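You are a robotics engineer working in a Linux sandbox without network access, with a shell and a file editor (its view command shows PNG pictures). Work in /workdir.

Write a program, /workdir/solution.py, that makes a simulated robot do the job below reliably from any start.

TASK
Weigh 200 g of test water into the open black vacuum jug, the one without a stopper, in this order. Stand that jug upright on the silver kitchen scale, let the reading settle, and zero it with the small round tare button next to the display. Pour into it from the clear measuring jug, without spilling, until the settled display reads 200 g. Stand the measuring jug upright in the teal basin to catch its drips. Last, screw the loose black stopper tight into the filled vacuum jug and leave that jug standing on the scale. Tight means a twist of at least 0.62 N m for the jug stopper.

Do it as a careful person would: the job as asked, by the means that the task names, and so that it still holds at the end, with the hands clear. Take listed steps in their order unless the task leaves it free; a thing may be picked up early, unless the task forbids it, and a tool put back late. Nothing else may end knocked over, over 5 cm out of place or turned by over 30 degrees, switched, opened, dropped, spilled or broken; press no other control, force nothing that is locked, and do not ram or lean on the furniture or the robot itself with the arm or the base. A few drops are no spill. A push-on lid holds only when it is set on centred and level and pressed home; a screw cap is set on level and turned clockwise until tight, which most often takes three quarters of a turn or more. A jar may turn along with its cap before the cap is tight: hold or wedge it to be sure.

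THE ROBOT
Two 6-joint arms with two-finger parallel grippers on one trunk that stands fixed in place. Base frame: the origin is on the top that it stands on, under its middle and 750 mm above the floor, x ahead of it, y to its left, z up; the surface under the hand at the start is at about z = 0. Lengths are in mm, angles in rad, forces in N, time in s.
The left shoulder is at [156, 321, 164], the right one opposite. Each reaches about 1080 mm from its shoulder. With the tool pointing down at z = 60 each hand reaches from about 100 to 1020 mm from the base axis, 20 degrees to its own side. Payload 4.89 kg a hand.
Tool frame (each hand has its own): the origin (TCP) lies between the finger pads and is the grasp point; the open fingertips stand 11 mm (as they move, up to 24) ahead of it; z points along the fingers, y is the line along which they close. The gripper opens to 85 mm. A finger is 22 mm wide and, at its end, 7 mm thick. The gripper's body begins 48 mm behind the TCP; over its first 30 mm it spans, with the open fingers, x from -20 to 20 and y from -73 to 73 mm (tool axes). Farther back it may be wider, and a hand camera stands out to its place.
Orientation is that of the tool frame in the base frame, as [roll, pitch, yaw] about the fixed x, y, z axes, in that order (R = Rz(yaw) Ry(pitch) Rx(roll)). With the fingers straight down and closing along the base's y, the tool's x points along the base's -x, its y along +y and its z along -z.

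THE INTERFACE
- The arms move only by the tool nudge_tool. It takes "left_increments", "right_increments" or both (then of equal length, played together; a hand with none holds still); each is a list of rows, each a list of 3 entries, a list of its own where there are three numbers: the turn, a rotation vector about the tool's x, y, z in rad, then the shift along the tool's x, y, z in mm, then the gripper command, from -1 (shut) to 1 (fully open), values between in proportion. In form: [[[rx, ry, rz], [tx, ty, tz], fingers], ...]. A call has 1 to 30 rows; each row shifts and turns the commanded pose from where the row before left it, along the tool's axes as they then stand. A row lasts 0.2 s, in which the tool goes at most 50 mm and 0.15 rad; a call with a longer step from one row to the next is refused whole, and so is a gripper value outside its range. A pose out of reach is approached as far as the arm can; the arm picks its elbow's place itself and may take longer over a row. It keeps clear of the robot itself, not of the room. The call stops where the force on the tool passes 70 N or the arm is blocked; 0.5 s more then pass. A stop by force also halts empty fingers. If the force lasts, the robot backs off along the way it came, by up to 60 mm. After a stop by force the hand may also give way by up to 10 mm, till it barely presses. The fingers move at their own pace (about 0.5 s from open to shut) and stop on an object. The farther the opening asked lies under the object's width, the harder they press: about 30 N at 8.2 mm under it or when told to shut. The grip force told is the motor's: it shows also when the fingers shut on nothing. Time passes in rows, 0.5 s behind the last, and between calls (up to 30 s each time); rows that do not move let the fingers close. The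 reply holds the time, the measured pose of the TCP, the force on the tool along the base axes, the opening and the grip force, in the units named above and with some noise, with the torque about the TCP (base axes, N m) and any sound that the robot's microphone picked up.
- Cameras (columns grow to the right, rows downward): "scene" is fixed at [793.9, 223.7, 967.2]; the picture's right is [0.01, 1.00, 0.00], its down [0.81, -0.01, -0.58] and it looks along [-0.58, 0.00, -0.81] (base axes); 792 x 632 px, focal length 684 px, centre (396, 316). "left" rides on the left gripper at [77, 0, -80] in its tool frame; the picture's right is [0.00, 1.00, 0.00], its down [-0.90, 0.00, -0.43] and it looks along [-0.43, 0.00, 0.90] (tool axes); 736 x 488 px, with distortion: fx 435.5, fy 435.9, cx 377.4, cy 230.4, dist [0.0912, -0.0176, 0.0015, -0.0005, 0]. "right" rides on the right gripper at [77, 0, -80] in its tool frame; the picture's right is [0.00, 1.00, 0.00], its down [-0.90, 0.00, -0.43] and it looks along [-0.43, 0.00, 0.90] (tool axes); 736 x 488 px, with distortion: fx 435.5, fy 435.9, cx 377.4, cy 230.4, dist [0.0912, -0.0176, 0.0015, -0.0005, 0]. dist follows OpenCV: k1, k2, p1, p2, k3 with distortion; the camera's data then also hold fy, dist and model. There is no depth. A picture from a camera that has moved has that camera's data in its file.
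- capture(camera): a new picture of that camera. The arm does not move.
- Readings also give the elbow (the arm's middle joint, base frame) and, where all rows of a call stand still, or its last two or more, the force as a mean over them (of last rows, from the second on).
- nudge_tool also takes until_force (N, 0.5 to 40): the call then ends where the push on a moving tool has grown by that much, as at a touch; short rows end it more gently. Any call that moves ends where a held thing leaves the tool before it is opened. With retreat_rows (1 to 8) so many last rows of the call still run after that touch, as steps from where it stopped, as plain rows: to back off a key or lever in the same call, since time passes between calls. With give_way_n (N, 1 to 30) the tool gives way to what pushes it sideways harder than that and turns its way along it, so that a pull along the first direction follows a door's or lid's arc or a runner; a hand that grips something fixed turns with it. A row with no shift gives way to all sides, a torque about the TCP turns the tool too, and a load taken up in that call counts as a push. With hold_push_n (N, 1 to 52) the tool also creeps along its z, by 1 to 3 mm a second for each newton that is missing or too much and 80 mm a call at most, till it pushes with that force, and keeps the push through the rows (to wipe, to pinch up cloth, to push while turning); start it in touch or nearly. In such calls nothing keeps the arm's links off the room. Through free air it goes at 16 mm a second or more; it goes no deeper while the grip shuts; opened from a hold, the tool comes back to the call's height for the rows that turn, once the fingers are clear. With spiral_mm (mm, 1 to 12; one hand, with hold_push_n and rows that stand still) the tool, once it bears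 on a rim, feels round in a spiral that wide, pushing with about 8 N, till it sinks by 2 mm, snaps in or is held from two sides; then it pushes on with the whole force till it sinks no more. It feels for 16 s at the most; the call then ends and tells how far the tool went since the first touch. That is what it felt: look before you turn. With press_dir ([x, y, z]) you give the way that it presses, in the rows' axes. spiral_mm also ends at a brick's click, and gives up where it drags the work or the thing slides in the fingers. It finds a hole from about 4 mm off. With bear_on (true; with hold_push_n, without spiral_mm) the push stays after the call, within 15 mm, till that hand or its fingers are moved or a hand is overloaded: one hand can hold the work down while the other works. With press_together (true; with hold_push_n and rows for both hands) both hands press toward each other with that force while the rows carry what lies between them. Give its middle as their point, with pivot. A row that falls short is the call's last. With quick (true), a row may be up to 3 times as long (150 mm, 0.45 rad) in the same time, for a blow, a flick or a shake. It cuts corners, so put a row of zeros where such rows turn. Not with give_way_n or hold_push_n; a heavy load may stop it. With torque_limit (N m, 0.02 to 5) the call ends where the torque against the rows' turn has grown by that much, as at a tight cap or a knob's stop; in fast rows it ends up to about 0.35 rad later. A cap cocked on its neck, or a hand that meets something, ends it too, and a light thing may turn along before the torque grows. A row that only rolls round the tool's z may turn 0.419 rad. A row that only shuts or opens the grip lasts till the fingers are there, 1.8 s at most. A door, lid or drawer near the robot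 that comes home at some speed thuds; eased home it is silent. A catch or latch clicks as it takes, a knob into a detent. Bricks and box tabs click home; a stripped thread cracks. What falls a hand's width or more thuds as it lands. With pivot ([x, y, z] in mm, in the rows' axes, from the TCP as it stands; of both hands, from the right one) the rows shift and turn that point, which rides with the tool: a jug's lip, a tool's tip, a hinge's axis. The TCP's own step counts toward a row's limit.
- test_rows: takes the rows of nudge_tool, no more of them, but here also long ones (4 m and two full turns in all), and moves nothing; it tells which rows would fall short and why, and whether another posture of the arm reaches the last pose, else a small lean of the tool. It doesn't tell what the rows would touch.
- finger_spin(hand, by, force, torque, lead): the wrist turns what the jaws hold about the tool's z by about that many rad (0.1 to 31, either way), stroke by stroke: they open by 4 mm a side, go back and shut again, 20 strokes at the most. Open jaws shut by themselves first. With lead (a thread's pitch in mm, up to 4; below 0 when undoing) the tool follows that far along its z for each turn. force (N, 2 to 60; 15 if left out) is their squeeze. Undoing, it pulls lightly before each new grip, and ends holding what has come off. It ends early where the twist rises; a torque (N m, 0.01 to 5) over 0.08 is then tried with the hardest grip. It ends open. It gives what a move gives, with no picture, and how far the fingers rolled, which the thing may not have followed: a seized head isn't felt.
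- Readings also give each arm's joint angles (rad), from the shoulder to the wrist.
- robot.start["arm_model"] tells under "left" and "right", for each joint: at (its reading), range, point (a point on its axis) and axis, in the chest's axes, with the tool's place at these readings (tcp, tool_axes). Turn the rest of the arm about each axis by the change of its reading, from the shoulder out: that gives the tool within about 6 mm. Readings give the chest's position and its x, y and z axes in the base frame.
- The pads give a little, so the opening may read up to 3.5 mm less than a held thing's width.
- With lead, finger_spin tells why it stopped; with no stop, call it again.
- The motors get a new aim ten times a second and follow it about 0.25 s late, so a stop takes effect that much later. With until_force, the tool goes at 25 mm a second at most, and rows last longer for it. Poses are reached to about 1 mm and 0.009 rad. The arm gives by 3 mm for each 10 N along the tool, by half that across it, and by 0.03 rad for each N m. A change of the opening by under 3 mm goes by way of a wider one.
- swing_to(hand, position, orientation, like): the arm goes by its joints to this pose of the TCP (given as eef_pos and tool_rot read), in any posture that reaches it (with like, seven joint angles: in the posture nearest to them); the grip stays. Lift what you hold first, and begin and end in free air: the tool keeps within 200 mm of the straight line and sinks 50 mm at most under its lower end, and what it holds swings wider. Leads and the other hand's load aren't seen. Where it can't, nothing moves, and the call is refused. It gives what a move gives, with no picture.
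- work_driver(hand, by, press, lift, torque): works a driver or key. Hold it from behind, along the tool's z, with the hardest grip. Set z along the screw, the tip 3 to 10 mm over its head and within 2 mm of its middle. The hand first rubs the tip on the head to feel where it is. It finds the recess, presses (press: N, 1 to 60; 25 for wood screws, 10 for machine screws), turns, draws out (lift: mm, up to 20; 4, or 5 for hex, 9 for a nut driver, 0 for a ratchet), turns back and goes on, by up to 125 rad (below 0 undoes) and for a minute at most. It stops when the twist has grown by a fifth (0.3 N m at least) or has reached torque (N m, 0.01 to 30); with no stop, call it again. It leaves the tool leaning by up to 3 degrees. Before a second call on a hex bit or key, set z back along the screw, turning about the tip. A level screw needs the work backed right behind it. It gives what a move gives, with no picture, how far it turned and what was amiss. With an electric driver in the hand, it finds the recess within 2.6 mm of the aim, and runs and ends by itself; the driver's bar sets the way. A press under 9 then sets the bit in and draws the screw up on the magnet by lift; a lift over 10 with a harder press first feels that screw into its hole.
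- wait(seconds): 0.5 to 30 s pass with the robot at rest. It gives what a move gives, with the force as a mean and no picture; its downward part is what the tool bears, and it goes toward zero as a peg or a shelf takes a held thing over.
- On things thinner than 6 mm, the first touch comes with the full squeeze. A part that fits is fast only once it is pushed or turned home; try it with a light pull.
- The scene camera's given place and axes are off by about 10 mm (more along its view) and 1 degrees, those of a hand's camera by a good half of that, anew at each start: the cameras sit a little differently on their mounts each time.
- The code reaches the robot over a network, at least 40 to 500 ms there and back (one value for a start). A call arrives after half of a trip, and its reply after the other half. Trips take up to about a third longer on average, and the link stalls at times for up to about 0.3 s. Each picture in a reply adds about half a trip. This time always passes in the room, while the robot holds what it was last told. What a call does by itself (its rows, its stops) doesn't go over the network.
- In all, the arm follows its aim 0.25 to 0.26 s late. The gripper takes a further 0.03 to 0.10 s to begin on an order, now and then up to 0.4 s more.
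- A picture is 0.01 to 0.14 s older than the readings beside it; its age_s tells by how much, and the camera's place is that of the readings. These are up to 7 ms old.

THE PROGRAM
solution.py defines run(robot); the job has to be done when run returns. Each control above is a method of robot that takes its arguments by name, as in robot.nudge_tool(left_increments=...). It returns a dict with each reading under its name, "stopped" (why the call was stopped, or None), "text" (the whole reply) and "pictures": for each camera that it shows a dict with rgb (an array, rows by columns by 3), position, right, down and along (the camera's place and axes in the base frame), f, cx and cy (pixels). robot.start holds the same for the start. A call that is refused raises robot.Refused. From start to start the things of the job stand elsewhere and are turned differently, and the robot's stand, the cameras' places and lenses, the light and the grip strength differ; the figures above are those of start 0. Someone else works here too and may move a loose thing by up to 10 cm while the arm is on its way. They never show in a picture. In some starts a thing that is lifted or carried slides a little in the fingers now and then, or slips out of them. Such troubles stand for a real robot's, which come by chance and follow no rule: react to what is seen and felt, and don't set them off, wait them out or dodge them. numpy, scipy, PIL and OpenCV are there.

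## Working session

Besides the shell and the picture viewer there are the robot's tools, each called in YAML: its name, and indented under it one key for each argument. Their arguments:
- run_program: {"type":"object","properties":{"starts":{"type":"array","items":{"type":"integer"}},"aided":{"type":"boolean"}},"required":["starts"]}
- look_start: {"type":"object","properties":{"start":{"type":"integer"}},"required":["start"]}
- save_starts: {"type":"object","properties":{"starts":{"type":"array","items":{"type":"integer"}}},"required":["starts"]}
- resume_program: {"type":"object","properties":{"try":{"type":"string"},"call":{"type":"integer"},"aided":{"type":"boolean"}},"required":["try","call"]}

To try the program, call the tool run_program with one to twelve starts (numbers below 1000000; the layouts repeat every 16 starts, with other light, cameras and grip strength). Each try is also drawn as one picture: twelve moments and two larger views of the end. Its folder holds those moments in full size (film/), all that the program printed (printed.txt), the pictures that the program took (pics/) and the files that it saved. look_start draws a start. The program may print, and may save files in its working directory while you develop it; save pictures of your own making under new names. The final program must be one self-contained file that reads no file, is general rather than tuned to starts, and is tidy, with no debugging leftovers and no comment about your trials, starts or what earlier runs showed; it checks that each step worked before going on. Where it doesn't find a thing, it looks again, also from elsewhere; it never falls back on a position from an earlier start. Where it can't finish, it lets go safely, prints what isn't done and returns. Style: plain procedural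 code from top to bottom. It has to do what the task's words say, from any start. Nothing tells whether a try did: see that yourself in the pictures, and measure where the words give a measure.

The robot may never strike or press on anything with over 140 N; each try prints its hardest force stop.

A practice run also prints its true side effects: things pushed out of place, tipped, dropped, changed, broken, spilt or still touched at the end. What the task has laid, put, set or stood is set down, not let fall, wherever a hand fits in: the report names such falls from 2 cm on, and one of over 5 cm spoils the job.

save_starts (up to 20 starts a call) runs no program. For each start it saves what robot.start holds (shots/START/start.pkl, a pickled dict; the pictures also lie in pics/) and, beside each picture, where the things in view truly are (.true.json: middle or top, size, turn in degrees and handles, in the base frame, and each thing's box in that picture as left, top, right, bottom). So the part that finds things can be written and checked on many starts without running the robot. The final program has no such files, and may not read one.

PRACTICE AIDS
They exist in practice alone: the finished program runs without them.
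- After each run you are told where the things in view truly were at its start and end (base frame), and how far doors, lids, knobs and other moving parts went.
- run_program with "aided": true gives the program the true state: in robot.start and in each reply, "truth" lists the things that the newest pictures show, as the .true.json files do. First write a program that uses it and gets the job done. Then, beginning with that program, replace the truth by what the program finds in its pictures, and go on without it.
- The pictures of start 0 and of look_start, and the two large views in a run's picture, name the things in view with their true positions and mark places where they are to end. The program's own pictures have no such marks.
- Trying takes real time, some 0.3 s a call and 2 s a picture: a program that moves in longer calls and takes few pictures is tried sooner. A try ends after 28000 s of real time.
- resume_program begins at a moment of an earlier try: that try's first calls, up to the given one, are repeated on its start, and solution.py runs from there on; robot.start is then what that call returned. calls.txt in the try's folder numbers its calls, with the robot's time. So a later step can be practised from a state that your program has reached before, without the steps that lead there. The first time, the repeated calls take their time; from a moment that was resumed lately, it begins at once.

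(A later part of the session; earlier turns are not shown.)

```bash
cd /workdir && ls -la . src dev runs
```

```text
.:
total 72
drwxr-xr-x  8 agent agent  4096 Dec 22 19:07 .
drwxr-xr-x 22 root  root   4096 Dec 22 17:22 ..
drwxr-xr-x  2 agent agent  4096 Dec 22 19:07 dev
drwxr-xr-x  2 agent agent  4096 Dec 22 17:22 pics
drwxr-xr-x  8 agent agent  4096 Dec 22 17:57 runs
drwxr-xr-x 18 agent agent  4096 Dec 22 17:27 shots
-rw-r--r--  1 agent agent 33991 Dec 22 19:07 solution.py
drwxr-xr-x  2 agent agent  4096 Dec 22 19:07 src
drwxr-xr-x  3 agent agent  4096 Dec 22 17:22 start0

dev:
total 11928
drwxr-xr-x 2 agent agent    4096 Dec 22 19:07 .
drwxr-xr-x 8 agent agent    4096 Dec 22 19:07 ..
-rw-r--r-- 1 agent agent 1290829 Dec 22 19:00 a.png
-rwxr-xr-x 1 agent agent     156 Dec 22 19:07 build.sh
-rw-r--r-- 1 agent agent    1408 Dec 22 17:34 exp1.py
-rw-r--r-- 1 agent agent    1502 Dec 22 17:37 exp2.py
-rw-r--r-- 1 agent agent    1376 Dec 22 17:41 exp3.py
-rw-r--r-- 1 agent agent    1002 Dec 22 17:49 exp4.py
-rw-r--r-- 1 agent agent    1391 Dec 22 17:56 exp5.py
-rw-r--r-- 1 agent agent    2905 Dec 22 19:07 fake.py
-rw-r--r-- 1 agent agent    3310 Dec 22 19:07 hook_truth.py
-rw-r--r-- 1 agent agent    4047 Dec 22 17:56 lib.py
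-rw-r--r-- 1 agent agent    1464 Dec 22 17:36 rect.py
-rw-r--r-- 1 agent agent 2575778 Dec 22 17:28 scenes0.png
-rw-r--r-- 1 agent agent 2745823 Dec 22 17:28 scenes1.png
-rw-r--r-- 1 agent agent 2841054 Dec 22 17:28 scenes2.png
-rw-r--r-- 1 agent agent 2696870 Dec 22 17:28 scenes3.png
-rw-r--r-- 1 agent agent     637 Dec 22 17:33 sheet.py

runs:
total 32
drwxr-xr-x 8 agent agent 4096 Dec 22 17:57 .
drwxr-xr-x 8 agent agent 4096 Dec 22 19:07 ..
drwxr-xr-x 4 agent agent 4096 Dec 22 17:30 002_start0
drwxr-xr-x 4 agent agent 4096 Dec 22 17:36 003_start0
drwxr-xr-x 4 agent agent 4096 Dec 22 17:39 004_start0
drwxr-xr-x 4 agent agent 4096 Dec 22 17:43 005_start0
drwxr-xr-x 4 agent agent 4096 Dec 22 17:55 006_start0
drwxr-xr-x 4 agent agent 4096 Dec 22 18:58 007_start0

src:
total 44
drwxr-xr-x 2 agent agent  4096 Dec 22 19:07 .
drwxr-xr-x 8 agent agent  4096 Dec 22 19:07 ..
-rw-r--r-- 1 agent agent 15540 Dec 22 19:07 a_motion.py
-rw-r--r-- 1 agent agent  1040 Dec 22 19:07 b_vision.py
-rw-r--r-- 1 agent agent 14101 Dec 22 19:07 c_job.py
```

```bash
cd /workdir && cat src/a_motion.py
```

```text
"""Weigh 200 g of water into the open vacuum jug and screw its stopper in.

Lengths are in mm and angles in rad. The place of a thing is [x, y, z, heading]: the
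middle of its foot, and the way that its handle points (the scale: away from its display).
A pose is a pair of a position and a rotation matrix.
"""
from types import SimpleNamespace

import cv2
import numpy as np
from numpy import cos, pi, radians, sin
from scipy.optimize import least_squares, minimize
from scipy.spatial import cKDTree
from scipy.spatial.transform import Rotation

TARGET_GRAMS = 200
TIGHT_TORQUE = 0.62

UP = np.array([0.0, 0.0, 1.0])
OPEN, SHUT = 85.0, 0.0
JOINTS = [0, 1, 3, 4, 5, 6]
USUAL_POSTURE = np.array([0.0, -0.4, 0.0, 1.6, 1.2, pi / 2, 0.0])
REST = {"left": np.array([260.0, 300.0, 500.0]), "right": np.array([330.0, -330.0, 450.0])}

# Round things as (radius, height) outlines; handles as (radius, height) middle lines.
OUTLINE = {
    "jug": [(61, 0), (66, 20), (67.5, 50), (62, 100), (53, 150), (46, 170), (37, 189), (39, 195), (30, 200)],
    "measure": [(48, 0), (60, 145)],
    "basin": [(76, 0), (108, 56)],
    "stopper": [(27, 0), (35.5, 18), (20, 29), (1, 33)],
    "stack": [(58, 0), (60, 108), (30, 108), (1, 108)],
}
HANDLE = {
    "jug": [(38, 193), (55, 193), (70, 186), (85, 170), (97, 148), (101, 122), (97, 95), (88, 73), (70, 52)],
    "measure": [(59, 134), (80, 134), (90, 130), (95, 120), (95, 30)],
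}
JUG_TOP, JUG_SPOUT = 200.0, 60.0
MEASURE_LIP = np.array([-72.0, 0.0, 145.0])
SCALE_TOP = 18.0
SCALE_EDGES = (-108.0, 72.0, 80.0)
TARE_BUTTON = np.array([-85.0, -52.0, 21.0])
DISPLAY = np.array([-85.0, 0.0, 18.5])

# The hand as balls (x, y, z, radius) in the tool frame: fingers, knuckles, side box, camera, body.
HAND_BALLS = np.array([
    (0, 0, 5, 14), (0, 25, -30, 18), (0, -25, -30, 18), (0, 48, -62, 23), (0, -48, -62, 23), (0, 0, -70, 24),
    (-34, 0, -92, 21), (-34, 0, -108, 21), (82, 0, -98, 21), (55, 0, -113, 14),
    (0, 0, -130, 40), (0, 0, -165, 40), (0, 0, -200, 40)], float)

bot = SimpleNamespace()


class Unfinished(Exception):
    """A step could not be done."""


# ---------------------------------------------------------------- geometry

def heading(angle):
    return np.array([cos(angle), sin(angle), 0.0])


def turn(vector):
    return cv2.Rodrigues(np.asarray(vector, float))[0]


def turn_vector(matrix):
    return cv2.Rodrigues(matrix)[0].ravel()


def wrap(angle):
    return (angle + pi) % (2 * pi) - pi


def on_thing(place, points):
    """Points given in a thing's own frame, in the base frame."""
    return np.asarray(points, float) @ turn(UP * place[3]).T + place[:3]


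def tool_axes(camera_side, lean=0.0, lean_to=0.0):
    """Fingers down, the camera towards one heading and the wrist leaning towards another."""
    return turn(heading(lean_to + pi / 2) * lean) @ turn(UP * camera_side) @ np.diag([1.0, -1.0, -1.0])


def backed_off(pose, distance):
    return pose[0] - distance * pose[1][:, 2], pose[1]


def raised(pose, height):
    return pose[0] + height * UP, pose[1]


def along_line(corners, step):
    """Evenly spaced points on a line through the corners."""
    corners = np.asarray(corners, float)
    length = np.r_[0, np.cumsum(np.linalg.norm(np.diff(corners, axis=0), axis=1))]
    marks = np.linspace(0, length[-1], int(length[-1] / step) + 2)
    return np.stack([np.interp(marks, length, column) for column in corners.T], axis=1)


def ring(radius, height, step):
    angles = np.linspace(-pi, pi, int(2 * pi * radius / step) + 3, endpoint=False)
    return np.stack([radius * cos(angles), radius * sin(angles), np.full(len(angles), height)], axis=1)


def block(low, high, step=12):
    grid = np.meshgrid(*[np.linspace(a, b, int((b - a) / step) + 2) for a, b in zip(low, high)])
    return np.stack(grid, axis=-1).reshape(-1, 3)


def surface(name, step=12):
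    """Points on a thing, in its own frame."""
    if name == "scale":
        back, front, side = SCALE_EDGES
        return block((back, -side, SCALE_TOP), (front, side, SCALE_TOP))
    parts = [ring(radius, height, step) for radius, height in along_line(OUTLINE[name], step)]
    if name in HANDLE:
        line = along_line(HANDLE[name], step)
        parts += [np.stack([line[:, 0] + 5, np.full(len(line), side), line[:, 1] + 3], axis=1) for side in (-10, 10)]
        parts.append([(-JUG_SPOUT, 0, JUG_TOP)] if name == "jug" else [MEASURE_LIP])
    return np.vstack(parts)


def sweep(start, end, laps=0, speed=40.0, spin_speed=0.13):
    """Poses, one a row, that ease from start to end; laps adds whole turns about the vertical."""
    change = end[1] @ start[1].T
    quaternion = Rotation.from_matrix(change).as_quat()
    spin = wrap(2 * np.arctan2(quaternion[2], quaternion[3]))
    tilt = turn_vector(turn(-spin * UP) @ change)
    spin -= laps * np.copysign(2 * pi, spin)
    effort = max(np.linalg.norm(end[0] - start[0]) / speed, np.hypot(spin, np.linalg.norm(tilt)) / spin_speed)
    shares = (1 - cos(np.linspace(0, pi, int(1.6 * effort) + 2)[1:])) / 2
    return [(start[0] + s * (end[0] - start[0]), turn(spin * s * UP) @ turn(tilt * s) @ start[1]) for s in shares]


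def route(stations, laps=0, **pace):
    """Sweeps through the stations; the laps go to the leg that turns most."""
    legs = list(zip(stations, stations[1:]))
    main = np.argmax([np.linalg.norm(a[1] - b[1]) for a, b in legs])
    return [pose for k, (a, b) in enumerate(legs) for pose in sweep(a, b, laps * (k == main), **pace)]


# ---------------------------------------------------------------- reach and clearance

def skeleton(hand, angles):
    """Points on the joints' axes, these axes and the tool's pose, for given joint angles."""
    model = bot.arms[hand]
    rotation, shift = bot.chest
    points, axes = [], []
    for joint in JOINTS:
        points.append(rotation @ model["point"][joint] + shift)
        axes.append(rotation @ model["axis"][joint])
        step = turn(axes[-1] * (angles[joint] - model["at"][joint]))
        rotation, shift = step @ rotation, step @ (shift - points[-1]) + points[-1]
    return np.array(points), np.array(axes), (rotation @ model["tcp"] + shift, rotation @ model["tool_axes"].T)


def posture(hand, pose, angles):
    """The joint angles near the given ones that reach the pose, or None."""
    angles = np.array(angles, float)
    for _ in range(30):
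        points, axes, (position, rotation) = skeleton(hand, angles)
        error = np.r_[(pose[0] - position) / 300, turn_vector(pose[1] @ rotation.T)]
        if np.abs(error).max() < 0.004:
            low, high = bot.arms[hand]["range"][JOINTS].T
            free = np.all((angles[JOINTS] > low + 0.1) & (angles[JOINTS] < high - 0.1))
            return angles if free and angles[3] > 0.3 and sin(angles[5]) > 0.25 else None
        jacobian = np.c_[np.cross(axes, position - points) / 300, axes].T
        step = np.linalg.solve(jacobian.T @ jacobian + 1e-4 * np.eye(6), jacobian.T @ error)
        angles[JOINTS] += step / max(1.0, np.abs(step).max() / 0.4)
    return None


def arm_balls(hand, angles):
    """The arm's links as balls (x, y, z, radius); the last eight are the wrist."""
    base, shoulder, elbow, forearm_end, wrist, flange = skeleton(hand, angles)[0]
    out = shoulder - base
    links = [(base + 0.4 * out, base + 1.05 * out, 62, 3), (shoulder, elbow + out, 56, 8), (elbow + out, elbow, 60, 3),
             (elbow, forearm_end, 46, 8), (forearm_end - 0.15 * out, wrist, 42, 5), (wrist, flange + 0.1 * (flange - wrist), 42, 3)]
    return np.vstack([np.c_[np.linspace(a, b, count), np.full(count, radius)] for a, b, radius, count in links])


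def hand_balls(pose, load=None):
    """The hand, and the points of its load, as balls in the base frame."""
    balls = HAND_BALLS if load is None else np.vstack([HAND_BALLS, np.c_[load, np.zeros(len(load))]])
    return np.c_[balls[:, :3] @ pose[1].T + pose[0], balls[:, 3]]


def gap(balls, others):
    apart = np.linalg.norm(balls[:, None, :3] - others[None, :, :3], axis=2)
    return (apart - balls[:, 3:] - others[:, 3]).min()


def obstacles(ignore=()):
    """The robot's mast and feet and the things found so far, as a tree of points."""
    parts = [block((-80, -25, 95), (72, 25, 112))]
    parts += [ring(45 if z < 95 else 15, z, 12) for z in range(0, 900, 15)]
    for model in bot.arms.values():
        foot = (bot.chest[0] @ model["point"][0] + bot.chest[1]) * (1, 1, 0)
        parts += [ring(75, z, 15) + foot for z in range(0, 60, 15)]
    parts += [on_thing(place, surface(name)) for name, place in bot.places.items() if name not in ignore]
    return cKDTree(np.vstack(parts))


def clearance(hand, poses, room, load=None, angles=None, other=None):
    """The least gap that hand, arm and load leave along the poses; far below zero if out of reach."""
    angles = joint_angles(hand) if angles is None else angles
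    if other is None:
        idle = "right" if hand == "left" else "left"
        other = np.vstack([arm_balls(idle, joint_angles(idle)), hand_balls(bot.aim[idle])])
    least = np.inf
    for pose in poses:
        angles = posture(hand, pose, angles)
        if angles is None:
            return -1000.0
        arm = arm_balls(hand, angles)
        balls = np.vstack([arm, hand_balls(pose, load)])
        wrist = arm[-8:]
        # Tall equipment stands along the far left of the bench: the wrist keeps out of that corner.
        corner = np.linalg.norm(np.maximum((wrist[:, :3] - (370, 415, 410)) * (-1, -1, 1), 0), axis=1) - wrist[:, 3]
        least = min(least, (room.query(balls[:, :3], distance_upper_bound=150)[0] - balls[:, 3]).min(),
                    gap(balls, other) - 15, corner.min())
    return least


def roomiest(options, rate, enough=15.0):
    """The first option that leaves enough room, or else the one that leaves most."""
    best, most = None, -4.0
    for option in options:
        room = rate(option)
        if room >= enough:
            return option
        if room > most + 0.5:
            best, most = option, room
    if best is None:
        raise Unfinished("there is no room for the hand")
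    return best


# ---------------------------------------------------------------- moving

def reading(hand, name):
    return np.array(bot.reply[f"{hand}_{name}"], float)


def joint_angles(hand):
    return reading(hand, "joint angles")


def measured(hand):
    return reading(hand, "eef_pos"), Rotation.from_euler("xyz", reading(hand, "tool_rot")).as_matrix()


def wait(seconds):
    bot.reply = bot.robot.wait(seconds=seconds)


def weight(hand):
    """What the hand bears, in N."""
    wait(1.5)
    return -reading(hand, "mean force")[2]


def follow(hand, poses, **options):
    """Play the poses, one a row. Tells why the arm stopped early, or None."""
    for first in range(0, len(poses), 30):
        start = last = bot.aim[hand]
        rows = []
        for pose in poses[first:first + 30]:
            rows.append([turn_vector(last[1].T @ pose[1]).tolist(), (last[1].T @ (pose[0] - last[0])).tolist(),
                         2 * bot.opening[hand] / OPEN - 1])
            last = pose
        bot.reply = bot.robot.nudge_tool(**{f"{hand}_increments": rows}, **options)
        bot.aim[hand] = last
        if bot.reply["stopped"] or "hold_push_n" in options:
            straight = np.allclose(start[1], last[1], atol=1e-4) and "hold_push_n" not in options
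            bot.aim[hand] = (measured(hand)[0], last[1]) if straight else measured(hand)
        if bot.reply["stopped"]:
            return bot.reply["stopped"]
    return None


def go(hand, poses):
    """Play poses that lie in free air."""
    why = follow(hand, poses)
    if why:
        raise Unfinished(f"the {hand} arm was stopped on its way ({why})")


def move(hand, pose, **pace):
    go(hand, sweep(bot.aim[hand], pose, **pace))


def feel(hand, pose, force, step=4.0):
    """Go straight towards the pose until the push has grown by force. Tells whether it touched."""
    start = bot.aim[hand][0]
    count = int(np.linalg.norm(pose[0] - start) / step) + 1
    return bool(follow(hand, [(p, pose[1]) for p in np.linspace(start, pose[0], count + 1)[1:]], until_force=force))


def trim(hand, pose, tolerance=0.8):
    """Correct the small error with which a pose has been reached."""
    for _ in range(3):
        position, rotation = bot.aim[hand] = measured(hand)
        if np.linalg.norm(position - pose[0]) < tolerance and np.linalg.norm(turn_vector(rotation.T @ pose[1])) < 0.008:
            break
        move(hand, pose)
    bot.aim[hand] = pose


def set_fingers(hand, opening):
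    """Open or shut the fingers, and tell the width at which they stand."""
    bot.opening[hand] = opening
    follow(hand, [bot.aim[hand]] * 2)
    return float(reading(hand, "width"))


def travel(hand, pose, load=None, ignore=(), **pace):
    """Go to a pose by a way that keeps clear of everything known: straight, or up, across and down."""
    start, room = bot.aim[hand], obstacles(ignore)
    ways = [[start, pose]]
    for height in (280, 360, 440, 520):
        if height > min(start[0][2], pose[0][2]):
            ways.append([start] + [raised(end, max(0, height - end[0][2])) for end in (start, pose)] + [pose])
    middle = (start[0] + pose[0]) / 2
    ways += [[start, (np.array([x, middle[1], max(middle[2], 430)]), start[1]), pose] for x in (260, 380)]
    options = (route(way, laps, **pace) for way in ways for laps in (0, 1))
    go(hand, roomiest(options, lambda poses: clearance(hand, poses, room, load)))


def rest(hand):
    travel(hand, (REST[hand], tool_axes(pi)))


def get_ready(hand):
    """Bring the arm from its start, high over the bench, to its resting pose in the usual posture."""
    goal = (REST[hand], tool_axes(pi))
    start = bot.aim[hand]
    high = raised(start, max(0, goal[0][2] + 20 - start[0][2]))
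    poses = route([start, high, (np.array([goal[0][0], high[0][1], high[0][2]]), high[1]), goal])
    usual, angles = posture(hand, goal, USUAL_POSTURE), joint_angles(hand)
    for pose in poses:
        angles = None if angles is None else posture(hand, pose, angles)
    if angles is not None and np.abs(angles - usual).max() < 0.1:
        go(hand, poses)
        return
    angles = joint_angles(hand)
    for between in np.linspace(angles, usual, int(np.abs(usual - angles).max() / 0.5) + 2)[1:]:
        position, rotation = skeleton(hand, between)[2]
        bot.reply = bot.robot.swing_to(hand=hand, position=position.tolist(), like=between.tolist(),
                                       orientation=Rotation.from_matrix(rotation).as_euler("xyz").tolist())
        if bot.reply["stopped"]:
            raise Unfinished(f"the {hand} arm could not swing into its working posture")
    bot.aim[hand] = measured(hand)
    trim(hand, goal)


def connect(robot):
    start = bot.reply = robot.start
    bot.robot = robot
    bot.arms = {hand: {key: np.array(value, float) for key, value in model.items()}
                for hand, model in start["arm_model"].items()}
    bot.chest = np.array(start["chest axes"], float).T, np.array(start["chest position"], float)
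    bot.aim = {hand: measured(hand) for hand in REST}
    bot.opening = {hand: OPEN for hand in REST}
    bot.places = {}
    bot.mount = {}
    for hand in REST:
        (position, rotation), picture = bot.aim[hand], start["pictures"][hand]
        axes = np.stack([picture[key] for key in ("right", "down", "along")], axis=1)
        bot.mount[hand] = rotation.T @ (picture["position"] - position), Rotation.from_matrix(rotation.T @ axes).as_matrix()
```

```bash
cd /workdir && cat src/b_vision.py src/c_job.py dev/build.sh dev/hook_truth.py dev/fake.py
```

```text
# ---------------------------------------------------------------- cameras

def look(hand):
    """A new picture of a hand's camera, with the pose of the tool."""
    picture = bot.robot.capture(camera=hand)["pictures"][hand]
    lens = np.array([[picture["f"], 0, picture["cx"]], [0, picture.get("fy", picture["f"]), picture["cy"]], [0, 0, 1]])
    return SimpleNamespace(rgb=np.ascontiguousarray(picture["rgb"]), hand=hand, tool=measured(hand), lens=lens,
                           distortion=np.array(picture.get("dist", np.zeros(5)), float), width=float(reading(hand, "width")))


def viewpoint(hand, target, distance, towards, pitch):
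    """The tool's pose at which its camera looks at the target along a heading, pitched down."""
    along = heading(towards) * cos(pitch) - UP * sin(pitch)
    right = heading(towards + pi / 2)
    offset, axes = bot.mount[hand]
    rotation = np.stack([right, np.cross(along, right), along], axis=1) @ axes.T
    return np.asarray(target, float) - distance * along - rotation @ offset, rotation


# ---------------------------------------------------------------- the job

SURVEY = {  # target on the bench, heading and pitch of the view in degrees
    "left": [((265, 290), 0, 80), ((490, 260), 0, 70), ((280, 350), 90, 70), ((280, 90), -90, 70)],
    "right": [((265, -150), 0, 80), ((490, -180), 0, 70), ((330, -130), 90, 70), ((330, -250), -90, 70)],
}


def survey():
    """Look the bench over with both hands, calibrate their cameras on it and find the things."""
    shots = []
    for hand in REST:
        get_ready(hand)
    for hand in ("right", "left"):
        own = []
        for target, towards, pitch in SURVEY[hand]:
            travel(hand, viewpoint(hand, (*target, 0), 560, radians(towards), radians(pitch)))
            own.append(look(hand))
        rest(hand)
        calibrate(hand, own)
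        shots += own
    find_all(shots)


def inspect(hand, name, views, distance, height):
    """Fix a thing's place from close by, looking at it along some of the given headings."""
    shots, room = [], obstacles()
    for towards, pitch in views:
        pose = viewpoint(hand, bot.places[name][:3] + height * UP, distance, radians(towards), radians(pitch))
        try:
            travel(hand, pose)
        except Unfinished:
            continue
        shots.append(look(hand))
    return locate(name, shots)


def jug_grasps(jug):
    """Poses that take the vacuum jug by its collar, the fingers clear of spout and handle."""
    collar = jug[:3] + (JUG_TOP + 0.5) * UP
    sides = sorted((jug[3], jug[3] + pi), key=cos)
    yield from ((collar, tool_axes(side)) for side in sides)
    for lean in radians([12, 20]):
        for lean_to in sorted((side + skew for side in sides for skew in radians([0, -35, 35])), key=cos):
            yield from ((collar, tool_axes(side, lean, lean_to)) for side in (lean_to, lean_to + pi))


def jug_ways(grasp, jug, goal):
    """Ways that carry the vacuum jug low over the bench to just above its goal."""
    spin = turn(UP * (goal[3] - jug[3]))
    end = (goal[:3] * (1, 1, 0) + (grasp[0][2] - jug[2]) * UP, spin @ grasp[1])
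    across = np.cross(UP, end[0] - grasp[0]) / max(np.linalg.norm(end[0] - grasp[0]), 1.0)
    for lift in (SCALE_TOP + 12, 75):
        first, last = (grasp[0] + (lift - jug[2]) * UP, grasp[1]), raised(end, lift)
        for laps in (0, 1):
            yield route([first, last], laps, speed=25)
            for aside in (0, 60, -60, 110, -110):
                middle = (first[0] + last[0]) / 2 + aside * across
                yield route([first, (middle, first[1]), last], laps, speed=25)
                yield route([first, (middle, last[1]), last], laps, speed=25)


def in_tool(pose, points):
    return (points - pose[0]) @ pose[1]


def usual_posture(hand, pose):
    """The joint angles at a pose, the last one within half a turn of zero."""
    side = np.arctan2(pose[1][1, 0], pose[1][0, 0])
    angles = USUAL_POSTURE
    for between in sweep((REST[hand], tool_axes(pi)), (pose[0], turn(UP * (pi - side)) @ pose[1]), speed=200, spin_speed=0.5):
        angles = posture(hand, between, angles)
        if angles is None:
            return None
    angles[6] = wrap(angles[6] + (side - pi) * (1 if hand == "left" else -1))
    return posture(hand, pose, angles)


def room_at(hand, poses, room, load=None, other=None):
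    """The clearance along poses that the hand has yet to travel to."""
    angles = usual_posture(hand, poses[0])
    return -1000.0 if angles is None else clearance(hand, poses, room, load, angles, other)


def jug_goal():
    return np.r_[on_thing(bot.places["scale"], (6, 4, SCALE_TOP)), radians(55)]


def stand_jug_on_scale():
    hand = "left"
    inspect(hand, "scale", [(0, 75), (60, 70)], 340, 0)
    inspect(hand, "jug", [(0, 70), (70, 70), (-60, 70)], 230, 195)
    jug, goal = bot.places["jug"], jug_goal()
    room, carry_room = obstacles(["jug"]), obstacles(["jug", "scale"])
    points = on_thing(jug, surface("jug", 20))
    own_room = cKDTree(points[points[:, 2] < jug[2] + 185])

    def rate(plan):
        grasp, way = plan
        reach = sweep(raised(grasp, 50), grasp)
        return min(room_at(hand, reach, room), room_at(hand, reach, own_room) + 5,
                   room_at(hand, way[::2], carry_room, in_tool(grasp, points)))

    grasp, way = roomiest(((grasp, way) for grasp in jug_grasps(jug) for way in jug_ways(grasp, jug, goal)), rate)
    travel(hand, raised(grasp, 45))
    trim(hand, raised(grasp, 45))
    locate("jug", [look(hand)])
    print("touch", feel(hand, grasp, 8, 8))
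    print("width", set_fingers(hand, SHUT))
    move(hand, way[0], speed=12)
    print("weight", weight(hand))
    go(hand, way)
    look(hand)
    print("weight", weight(hand))
    end = bot.aim[hand]
    trim(hand, end)
    print("touch", feel(hand, raised(end, -80), 7, 2.5), measured(hand)[0])
    set_fingers(hand, OPEN)
    move(hand, raised(bot.aim[hand], 60))
    bot.places["jug"] = goal
    locate("jug", [look(hand)])


def display_view(other=None):
    """A pose from which the left camera sees the display past the jug."""
    scale, room = bot.places["scale"], obstacles()
    target = on_thing(scale, DISPLAY)
    options = [viewpoint("left", target, distance, scale[3] + radians(towards), radians(pitch))
               for distance in (330, 380, 440) for towards, pitch in
               [(-60, 65), (-75, 60), (-45, 68), (-85, 55), (-30, 72), (-60, 75), (0, 75), (-90, 75)]]
    return roomiest(options, lambda pose: room_at("left", [pose], room, other=other))


def press_tare():
    hand = "left"
    button, jug = on_thing(bot.places["scale"], TARE_BUTTON), bot.places["jug"]
    away = np.arctan2(button[1] - jug[1], button[0] - jug[0])
    room = obstacles(["scale"])
    options = [backed_off((button, tool_axes(away + radians(skew), radians(lean), away + radians(to))), 23)
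               for lean in (10, 13) for to in (0, 25, -25) for skew in (0, 15, -15, 30, -30)]
    press = roomiest(options, lambda pose: room_at(hand, sweep(backed_off(pose, 230), pose), room), 12)
    set_fingers(hand, SHUT)
    travel(hand, backed_off(press, 230))
    move(hand, backed_off(press, 40))
    trim(hand, backed_off(press, 40))
    locate("scale", [look(hand)])
    move(hand, backed_off(press, 8), speed=20)
    trim(hand, backed_off(press, 8))
    wait(1)
    print("touch", feel(hand, backed_off(press, -8), 5, 1.5), measured(hand)[0] - press[0], "click" in bot.reply["text"])
    move(hand, backed_off(press, 40))
    wait(1.5)
    look(hand)
    move(hand, backed_off(press, 230))
    set_fingers(hand, OPEN)


def measure_grasp(measure):
    """The pads on the handle's top bar and the fingertips against the wall, which keeps the jug from sagging."""
    return on_thing(measure, (77, 0, 122)), tool_axes(measure[3] + pi, radians(35), measure[3])


def pouring_pose(held, towards, tilt, offset=(0.0, 0.0)):
    """The tool's pose for a tilt of the measuring jug; the lip comes over the mouth before water can flow."""
    back = np.interp(tilt, radians([0, 25, 45]), [100, 55, 0])
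    above = np.interp(tilt, radians([0, 45, 52, 60, 70]), [75, 42, 30, 22, 16])
    lip = bot.places["jug"][:3] + (JUG_TOP + above) * UP + heading(towards) * (offset[0] - back) + heading(towards + pi / 2) * offset[1]
    rotation = turn(heading(towards + pi / 2) * tilt) @ turn(UP * (towards + pi)) @ held[1].T
    return lip - rotation @ (held[0] + held[1] @ MEASURE_LIP), rotation


def held_as(pose, place):
    """A thing's frame within the tool's frame."""
    return in_tool(pose, place[:3]), pose[1].T @ turn(UP * place[3])


def pour():
    hand = "right"
    measure = bot.places["measure"]
    held = held_as(measure_grasp(measure), measure)
    load = surface("measure", 20) @ held[1].T + held[0]
    room = obstacles(["measure"])
    nowhere = np.array([[0, 0, 5000, 1.0]])
    tilts = radians(np.r_[0:76:5])
    towards = roomiest(radians([90, 105, 75, 120, 60]),
                       lambda a: room_at(hand, [pouring_pose(held, a, t) for t in tilts], room, load, nowhere), 8)
    poses = [pouring_pose(held, towards, t) for t in tilts]
    swept = np.vstack([np.vstack([arm_balls(hand, usual_posture(hand, p)), hand_balls(p, load)]) for p in poses[::3]])
    rest("left")
    inspect(hand, "jug", [(90, 65), (150, 65)], 240, 195)
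    back = np.degrees(measure[3]) + 180
    inspect(hand, "measure", [(back - 80, 55), (back + 80, 55), (back, 65)], 340, 80)
    travel("left", display_view(swept))
    look("left")
    measure = bot.places["measure"]
    grasp = measure_grasp(measure)
    set_fingers(hand, 55)
    travel(hand, backed_off(grasp, 75))
    trim(hand, backed_off(grasp, 75))
    locate("measure", [look(hand)])
    print("touch", feel(hand, backed_off(grasp, 12), 5, 8))
    trim(hand, backed_off(grasp, 12))
    look(hand)
    set_fingers(hand, 30)
    pushed = (grasp[0] - 3 * heading(measure[3]), grasp[1])
    move(hand, pushed, speed=4)
    print("width", set_fingers(hand, SHUT), measured(hand)[0] - grasp[0])
    look(hand)
    move(hand, raised(pushed, 20), speed=5)
    print("weight", weight(hand), reading(hand, "torque"))
    held = check_hold([look(hand)], held)
    move(hand, raised(pushed, 130), speed=20)
    look(hand)
    travel(hand, poses[0], load, ["measure"], speed=22, spin_speed=0.08)
    trim(hand, poses[0])
    look(hand)
    offset = bot.offset
    go(hand, [pouring_pose(held, towards, t, offset) for t in radians(47) * (1 - cos(np.linspace(0, pi, 30)[1:])) / 2])
    trim(hand, pouring_pose(held, towards, radians(47), offset))
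    held = check_hold([look(hand), look("left")], held)
    for tilt in (53, 56, 59, 62, 64, 66):
        move(hand, pouring_pose(held, towards, radians(tilt), offset), spin_speed=0.008)
        wait(1)
        look("left")
    look(hand)
    move(hand, pouring_pose(held, towards, radians(47), offset), spin_speed=0.05)
    wait(2)
    look("left")
    go(hand, [pouring_pose(held, towards, t, offset) for t in radians(47) * (1 + cos(np.linspace(0, pi, 30)[1:])) / 2])
    return held


def stand_measure_in_basin(held):
    hand = "right"
    load = surface("measure", 20) @ held[1].T + held[0]
    room = obstacles(["measure", "basin"])

    def standing(angle):
        rotation = turn(UP * angle) @ held[1].T
        return bot.places["basin"][:3] + 4 * UP - 16 * heading(angle) - rotation @ held[0], rotation

    angle = roomiest(radians([-90, -70, -110, -50, -130, -30]),
                     lambda a: room_at(hand, sweep(raised(standing(a), 80), standing(a)), room, load))
    goal = standing(angle)
    travel(hand, raised(goal, 80), load, ["measure"], speed=22, spin_speed=0.08)
    locate("basin", [look(hand)])
    trim(hand, raised(goal, 80))
    move(hand, raised(goal, 15), speed=15)
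    print("touch", feel(hand, raised(goal, -10), 4, 2), measured(hand)[0] - goal[0], reading(hand, "force"))
    set_fingers(hand, 55)
    move(hand, backed_off(bot.aim[hand], 75))
    bot.places["measure"] = np.r_[bot.places["basin"][:3] + 4 * UP - 16 * heading(angle), angle]
    locate("measure", [look(hand)])
    set_fingers(hand, OPEN)


def hold_jug():
    hand = "left"
    jug = bot.places["jug"]
    room = obstacles(["jug"])
    options = [(on_thing(jug, (86, 0, 171)), tool_axes(jug[3], radians(lean), jug[3])) for lean in (55, 48, 62)]
    grasp = roomiest(options, lambda pose: room_at(hand, sweep(backed_off(pose, 70), pose), room))
    set_fingers(hand, 60)
    travel(hand, backed_off(grasp, 70))
    trim(hand, backed_off(grasp, 70))
    locate("jug", [look(hand)])
    print("touch", feel(hand, grasp, 5, 8))
    trim(hand, grasp)
    print("width", set_fingers(hand, SHUT), reading(hand, "force"))


def screw_stopper():
    hand = "right"
    hold_jug()
    inspect(hand, "jug", [(150, 65), (90, 65)], 210, 195)
    inspect(hand, "stopper", [(90, 65), (0, 65)], 330, 20)
    stopper = bot.places["stopper"]
    room = obstacles(["stopper"])
    options = [(stopper[:3] + 31.5 * UP, tool_axes(radians(side))) for side in (-150, 180, -120, 150, -90, -60, -30, 120, 0, 30, 60)]
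    grasp = roomiest(options, lambda pose: room_at(hand, sweep(raised(pose, 200), pose), room), 20)
    travel(hand, raised(grasp, 200))
    move(hand, raised(grasp, 50))
    trim(hand, raised(grasp, 50))
    locate("stopper", [look(hand)])
    print("touch", feel(hand, grasp, 6, 8))
    trim(hand, grasp, 0.5)
    look(hand)
    print("width", set_fingers(hand, SHUT), measured(hand)[0] - grasp[0])
    move(hand, raised(grasp, 20), speed=10)
    look(hand)
    del bot.places["stopper"]
    move(hand, raised(grasp, 260))
    top = bot.places["jug"][:3] + (JUG_TOP + 31.5) * UP
    side = pi + usual_posture(hand, (top, tool_axes(pi)))[6] + 2.8
    seat = (top, tool_axes(side))
    travel(hand, raised(seat, 50))
    look(hand)
    move(hand, raised(seat, 6), speed=15)
    trim(hand, raised(seat, 6), 0.5)
    look(hand)
    print("touch", feel(hand, raised(seat, -20), 6, 1.5), measured(hand)[0] - top, reading(hand, "force"), reading(hand, "torque"))
    look(hand)
    for stroke in range(3):
        for part in range(4):
            position, rotation = bot.aim[hand]
            why = follow(hand, [(position, rotation @ turn(UP * 0.1 * k)) for k in range(1, 15)], hold_push_n=10, torque_limit=0.75)
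            print("turn", joint_angles(hand)[6], measured(hand)[0] - top, reading(hand, "force"), reading(hand, "torque"),
                  reading("left", "force"), why, [line for line in bot.reply["text"].split("\n") if "heard" in line])
            if why:
                break
        look(hand)
        set_fingers(hand, OPEN)
        if why:
            break
        here = bot.aim[hand][0]
        go(hand, [(here, turn(UP * a) @ bot.aim[hand][1]) for a in np.linspace(0, 5.6, 44)[1:]])
        print("width", set_fingers(hand, SHUT))
    move(hand, raised(bot.aim[hand], 70))
    look(hand)
    set_fingers("left", 60)
    move("left", backed_off(bot.aim["left"], 70))
    look("left")


def run(robot):
    connect(robot)
    survey()
    stand_jug_on_scale()
    press_tare()
    held = pour()
    stand_measure_in_basin(held)
    screw_stopper()
#!/bin/bash
cd /workdir; cat src/a_motion.py src/b_vision.py src/c_job.py "$@" > solution.py; python3 -c "import ast;ast.parse(open('solution.py').read())"


# ======== DEV HOOK (truth) ========
import sys, os, pickle, re, traceback
sys.stdout = open("log.txt", "w", buffering=1)
np.set_printoptions(precision=2, suppress=True, linewidth=200)
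TRUE = {}
START = int(re.findall(r'start(\d+)', os.getcwd())[0])
def true_place(name):
    key = {'jug': 'vacuum jug', 'measure': 'measuring jug', 'basin': 'plastic basin', 'stopper': 'jug stopper', 'scale': 'kitchen scale tare button', 'stack': 'jug base'}[name]
    t = TRUE.get(key)
    if t is None: return None
    c = np.array(t['centre'], float); a = radians(t.get('yaw', 0)); z = t.get('foot_top_z', [0])[0]
    if name == 'jug': return np.r_[(c+19*heading(a))[:2], z, wrap(a+pi)]
    if name == 'measure': return np.r_[(c-15*heading(a))[:2], z, a]
    if name == 'scale': return np.r_[c[0]+85, c[1]+52, 0, 0]
    return np.r_[c[:2], z if name == 'stopper' else 0, 0]
class Spy:
    def __init__(s, robot): s.r = robot; s.start = robot.start; s.Refused = robot.Refused; s.note(robot.start); s.n = 0
    def note(s, r):
        for t in r.get('truth', []): TRUE[t['name']] = t
        s.last = r.get('truth', [])
        return r
    def __getattr__(s, k):
        def f(**kw):
            s.n += 1
            r = s.note(getattr(s.r, k)(**kw))
            if r.get('stopped') and 'as much as was asked' not in r['stopped']: print('   STOP call', s.n, r['stopped'][:300])
            h = [l for l in r.get('text', '').split('\n') if l.startswith('heard')]
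            if h: print('   call', s.n, h)
            return r
        return f
_look = look
def look(hand):
    shot = _look(hand)
    f = sys._getframe(1); who = f.f_code.co_name
    if who == 'inspect': who += '_'+f.f_locals['name']
    name = 's%03d_%s_%s' % (bot.robot.n, hand[0], who)
    d = dict(vars(shot)); d['truth'] = dict(TRUE); d['seen'] = [t['name'] for t in bot.robot.last]; d['places'] = {n: true_place(n) for n in ('jug', 'measure', 'basin', 'stopper', 'scale', 'stack')}
    d['mount'] = bot.mount[hand]; d['rgb'] = cv2.imencode('.png', shot.rgb)[1]
    pickle.dump(d, open(name+'.pkl', 'wb'))
    return shot
def calibrate(hand, shots): pass
def find_all(shots):
    for n in ('jug', 'measure', 'basin', 'stopper', 'scale', 'stack'):
        bot.places[n] = true_place(n); print('found', n, bot.places[n])
def locate(name, shots):
    p = true_place(name); print('call', bot.robot.n, 'locate', name, len(shots), p, p-bot.places[name]); bot.places[name] = p; return p
def check_hold(shots, held):
    t = TRUE['measuring jug']; p, R = measured('right')
    print('hold: true', t['centre'], t['yaw'], t['tilt'], 'model', p+R@(held[0]+held[1]@[15, 0, 72.5]), np.degrees(np.arccos(min(1, (R@held[1])[2, 2]))))
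    return held
_roomiest = roomiest
def roomiest(options, rate, enough=15.0):
    seen = []
    def r(o):
        seen.append(rate(o)); return seen[-1]
    try: return _roomiest(options, r, enough)
    finally:
        who = sys._getframe(1).f_code.co_name
        if who != 'travel' or max(seen) < enough: print('   room', who, sys._getframe(2).f_code.co_name, len(seen), '%.0f' % max(seen))
_run = run
def run(robot):
    bot.offset = OFFSETS.get(START, (0, 0)); print('offset', bot.offset)
    try: _run(Spy(robot))
    except Exception: traceback.print_exc(file=sys.stdout)
    print('end time', bot.reply['time'])
OFFSETS = {}
# offline kinematic stand-in: perfect motion, no physics; checks planning on all layouts
import sys, pickle, json, os, time, io, numpy as np
from scipy.spatial.transform import Rotation as Rot
def load(s):
    os.makedirs(f'/tmp/fake_start{s}',exist_ok=True); os.chdir(f'/tmp/fake_start{s}')
    G={}; out=sys.stdout
    exec(open('/workdir/solution.py').read(),G)
    return G,out
class Fake:
    Refused=RuntimeError
    def __init__(s,G,k,jit=None):
        s.G=G; d=pickle.load(open(f'/workdir/shots/{k}/start.pkl','rb')); s.start=d; s.r=dict(d); s.r['pictures']={}
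        T={}
        for c in ['scene','left','right']:
            for t in json.load(open(f'/workdir/shots/{k}/pics/000_{c}.true.json'))['things']: T[t['name']]=t
        b=np.array(T['kitchen scale tare button']['centre'])+[67,52,0]
        T['jug stopper']=dict(name='jug stopper',centre=b+[10,-160,0],foot_top_z=[0,33])
        T['jug base']=dict(name='jug base',centre=b+[0,-300,0])
        T['plastic basin']=dict(name='plastic basin',centre=T['basin']['top'])
        s.T=T; d['truth']=list(T.values()); s.pose={h:(np.array(d[h+'_eef_pos']),Rot.from_euler('xyz',d[h+'_tool_rot']).as_matrix()) for h in('left','right')}
    def rep(s):
        for h,(p,R) in s.pose.items():
            s.r[h+'_eef_pos']=p.tolist(); s.r[h+'_tool_rot']=Rot.from_matrix(R).as_euler('xyz').tolist(); s.r[h+'_mean force']=[0,0,0]
        s.r['truth']=[]; return dict(s.r)
    def nudge_tool(s,**kw):
        for h in s.pose:
            for rv,t,g in kw.get(h+'_increments',[]):
                assert np.linalg.norm(t)<=50 and np.linalg.norm(rv)<=0.15,(rv,t)
                p,R=s.pose[h]; p=p+R@t; R=R@Rot.from_rotvec(rv).as_matrix()
                if 'until_force' in kw and p[2]<218.5<s.pose[h][0][2] and g<0 and h=='left' and abs(R[2,2])>.9: break
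                s.pose[h]=(p,R)
                q=s.G['posture'](h,(p,R),s.r[h+'_joint angles'])
                if q is None: print('UNREACH',h,p,s.r[h+'_joint angles'])
                else: s.r[h+'_joint angles']=q.tolist()
        return s.rep()
    def swing_to(s,hand,position,orientation,like):
        s.pose[hand]=(np.array(position),Rot.from_euler('xyz',orientation).as_matrix()); s.r[hand+'_joint angles']=like; print('swing',np.round(position)); return s.rep()
    def wait(s,seconds): return s.rep()
    def capture(s,camera): return {'pictures':s.start['pictures']}
if __name__=='__main__':
    for k in map(int,sys.argv[1:]):
        G,out=load(k); t=time.time()
        seen=set()
        def locate(name,shots): print('inspect',name,len(shots)) if len(shots)!=1 else 0
        G['locate']=locate; G['look']=lambda h:None
        G['run'](Fake(G,k)); sys.stdout=out
        L=[l.strip() for l in open('log.txt') if not l.startswith(('touch','width','weight','found','turn','hold','offset','end'))]
        print('==',k,'%.0fs'%(time.time()-t),' | '.join(L).replace('room ',''))
```

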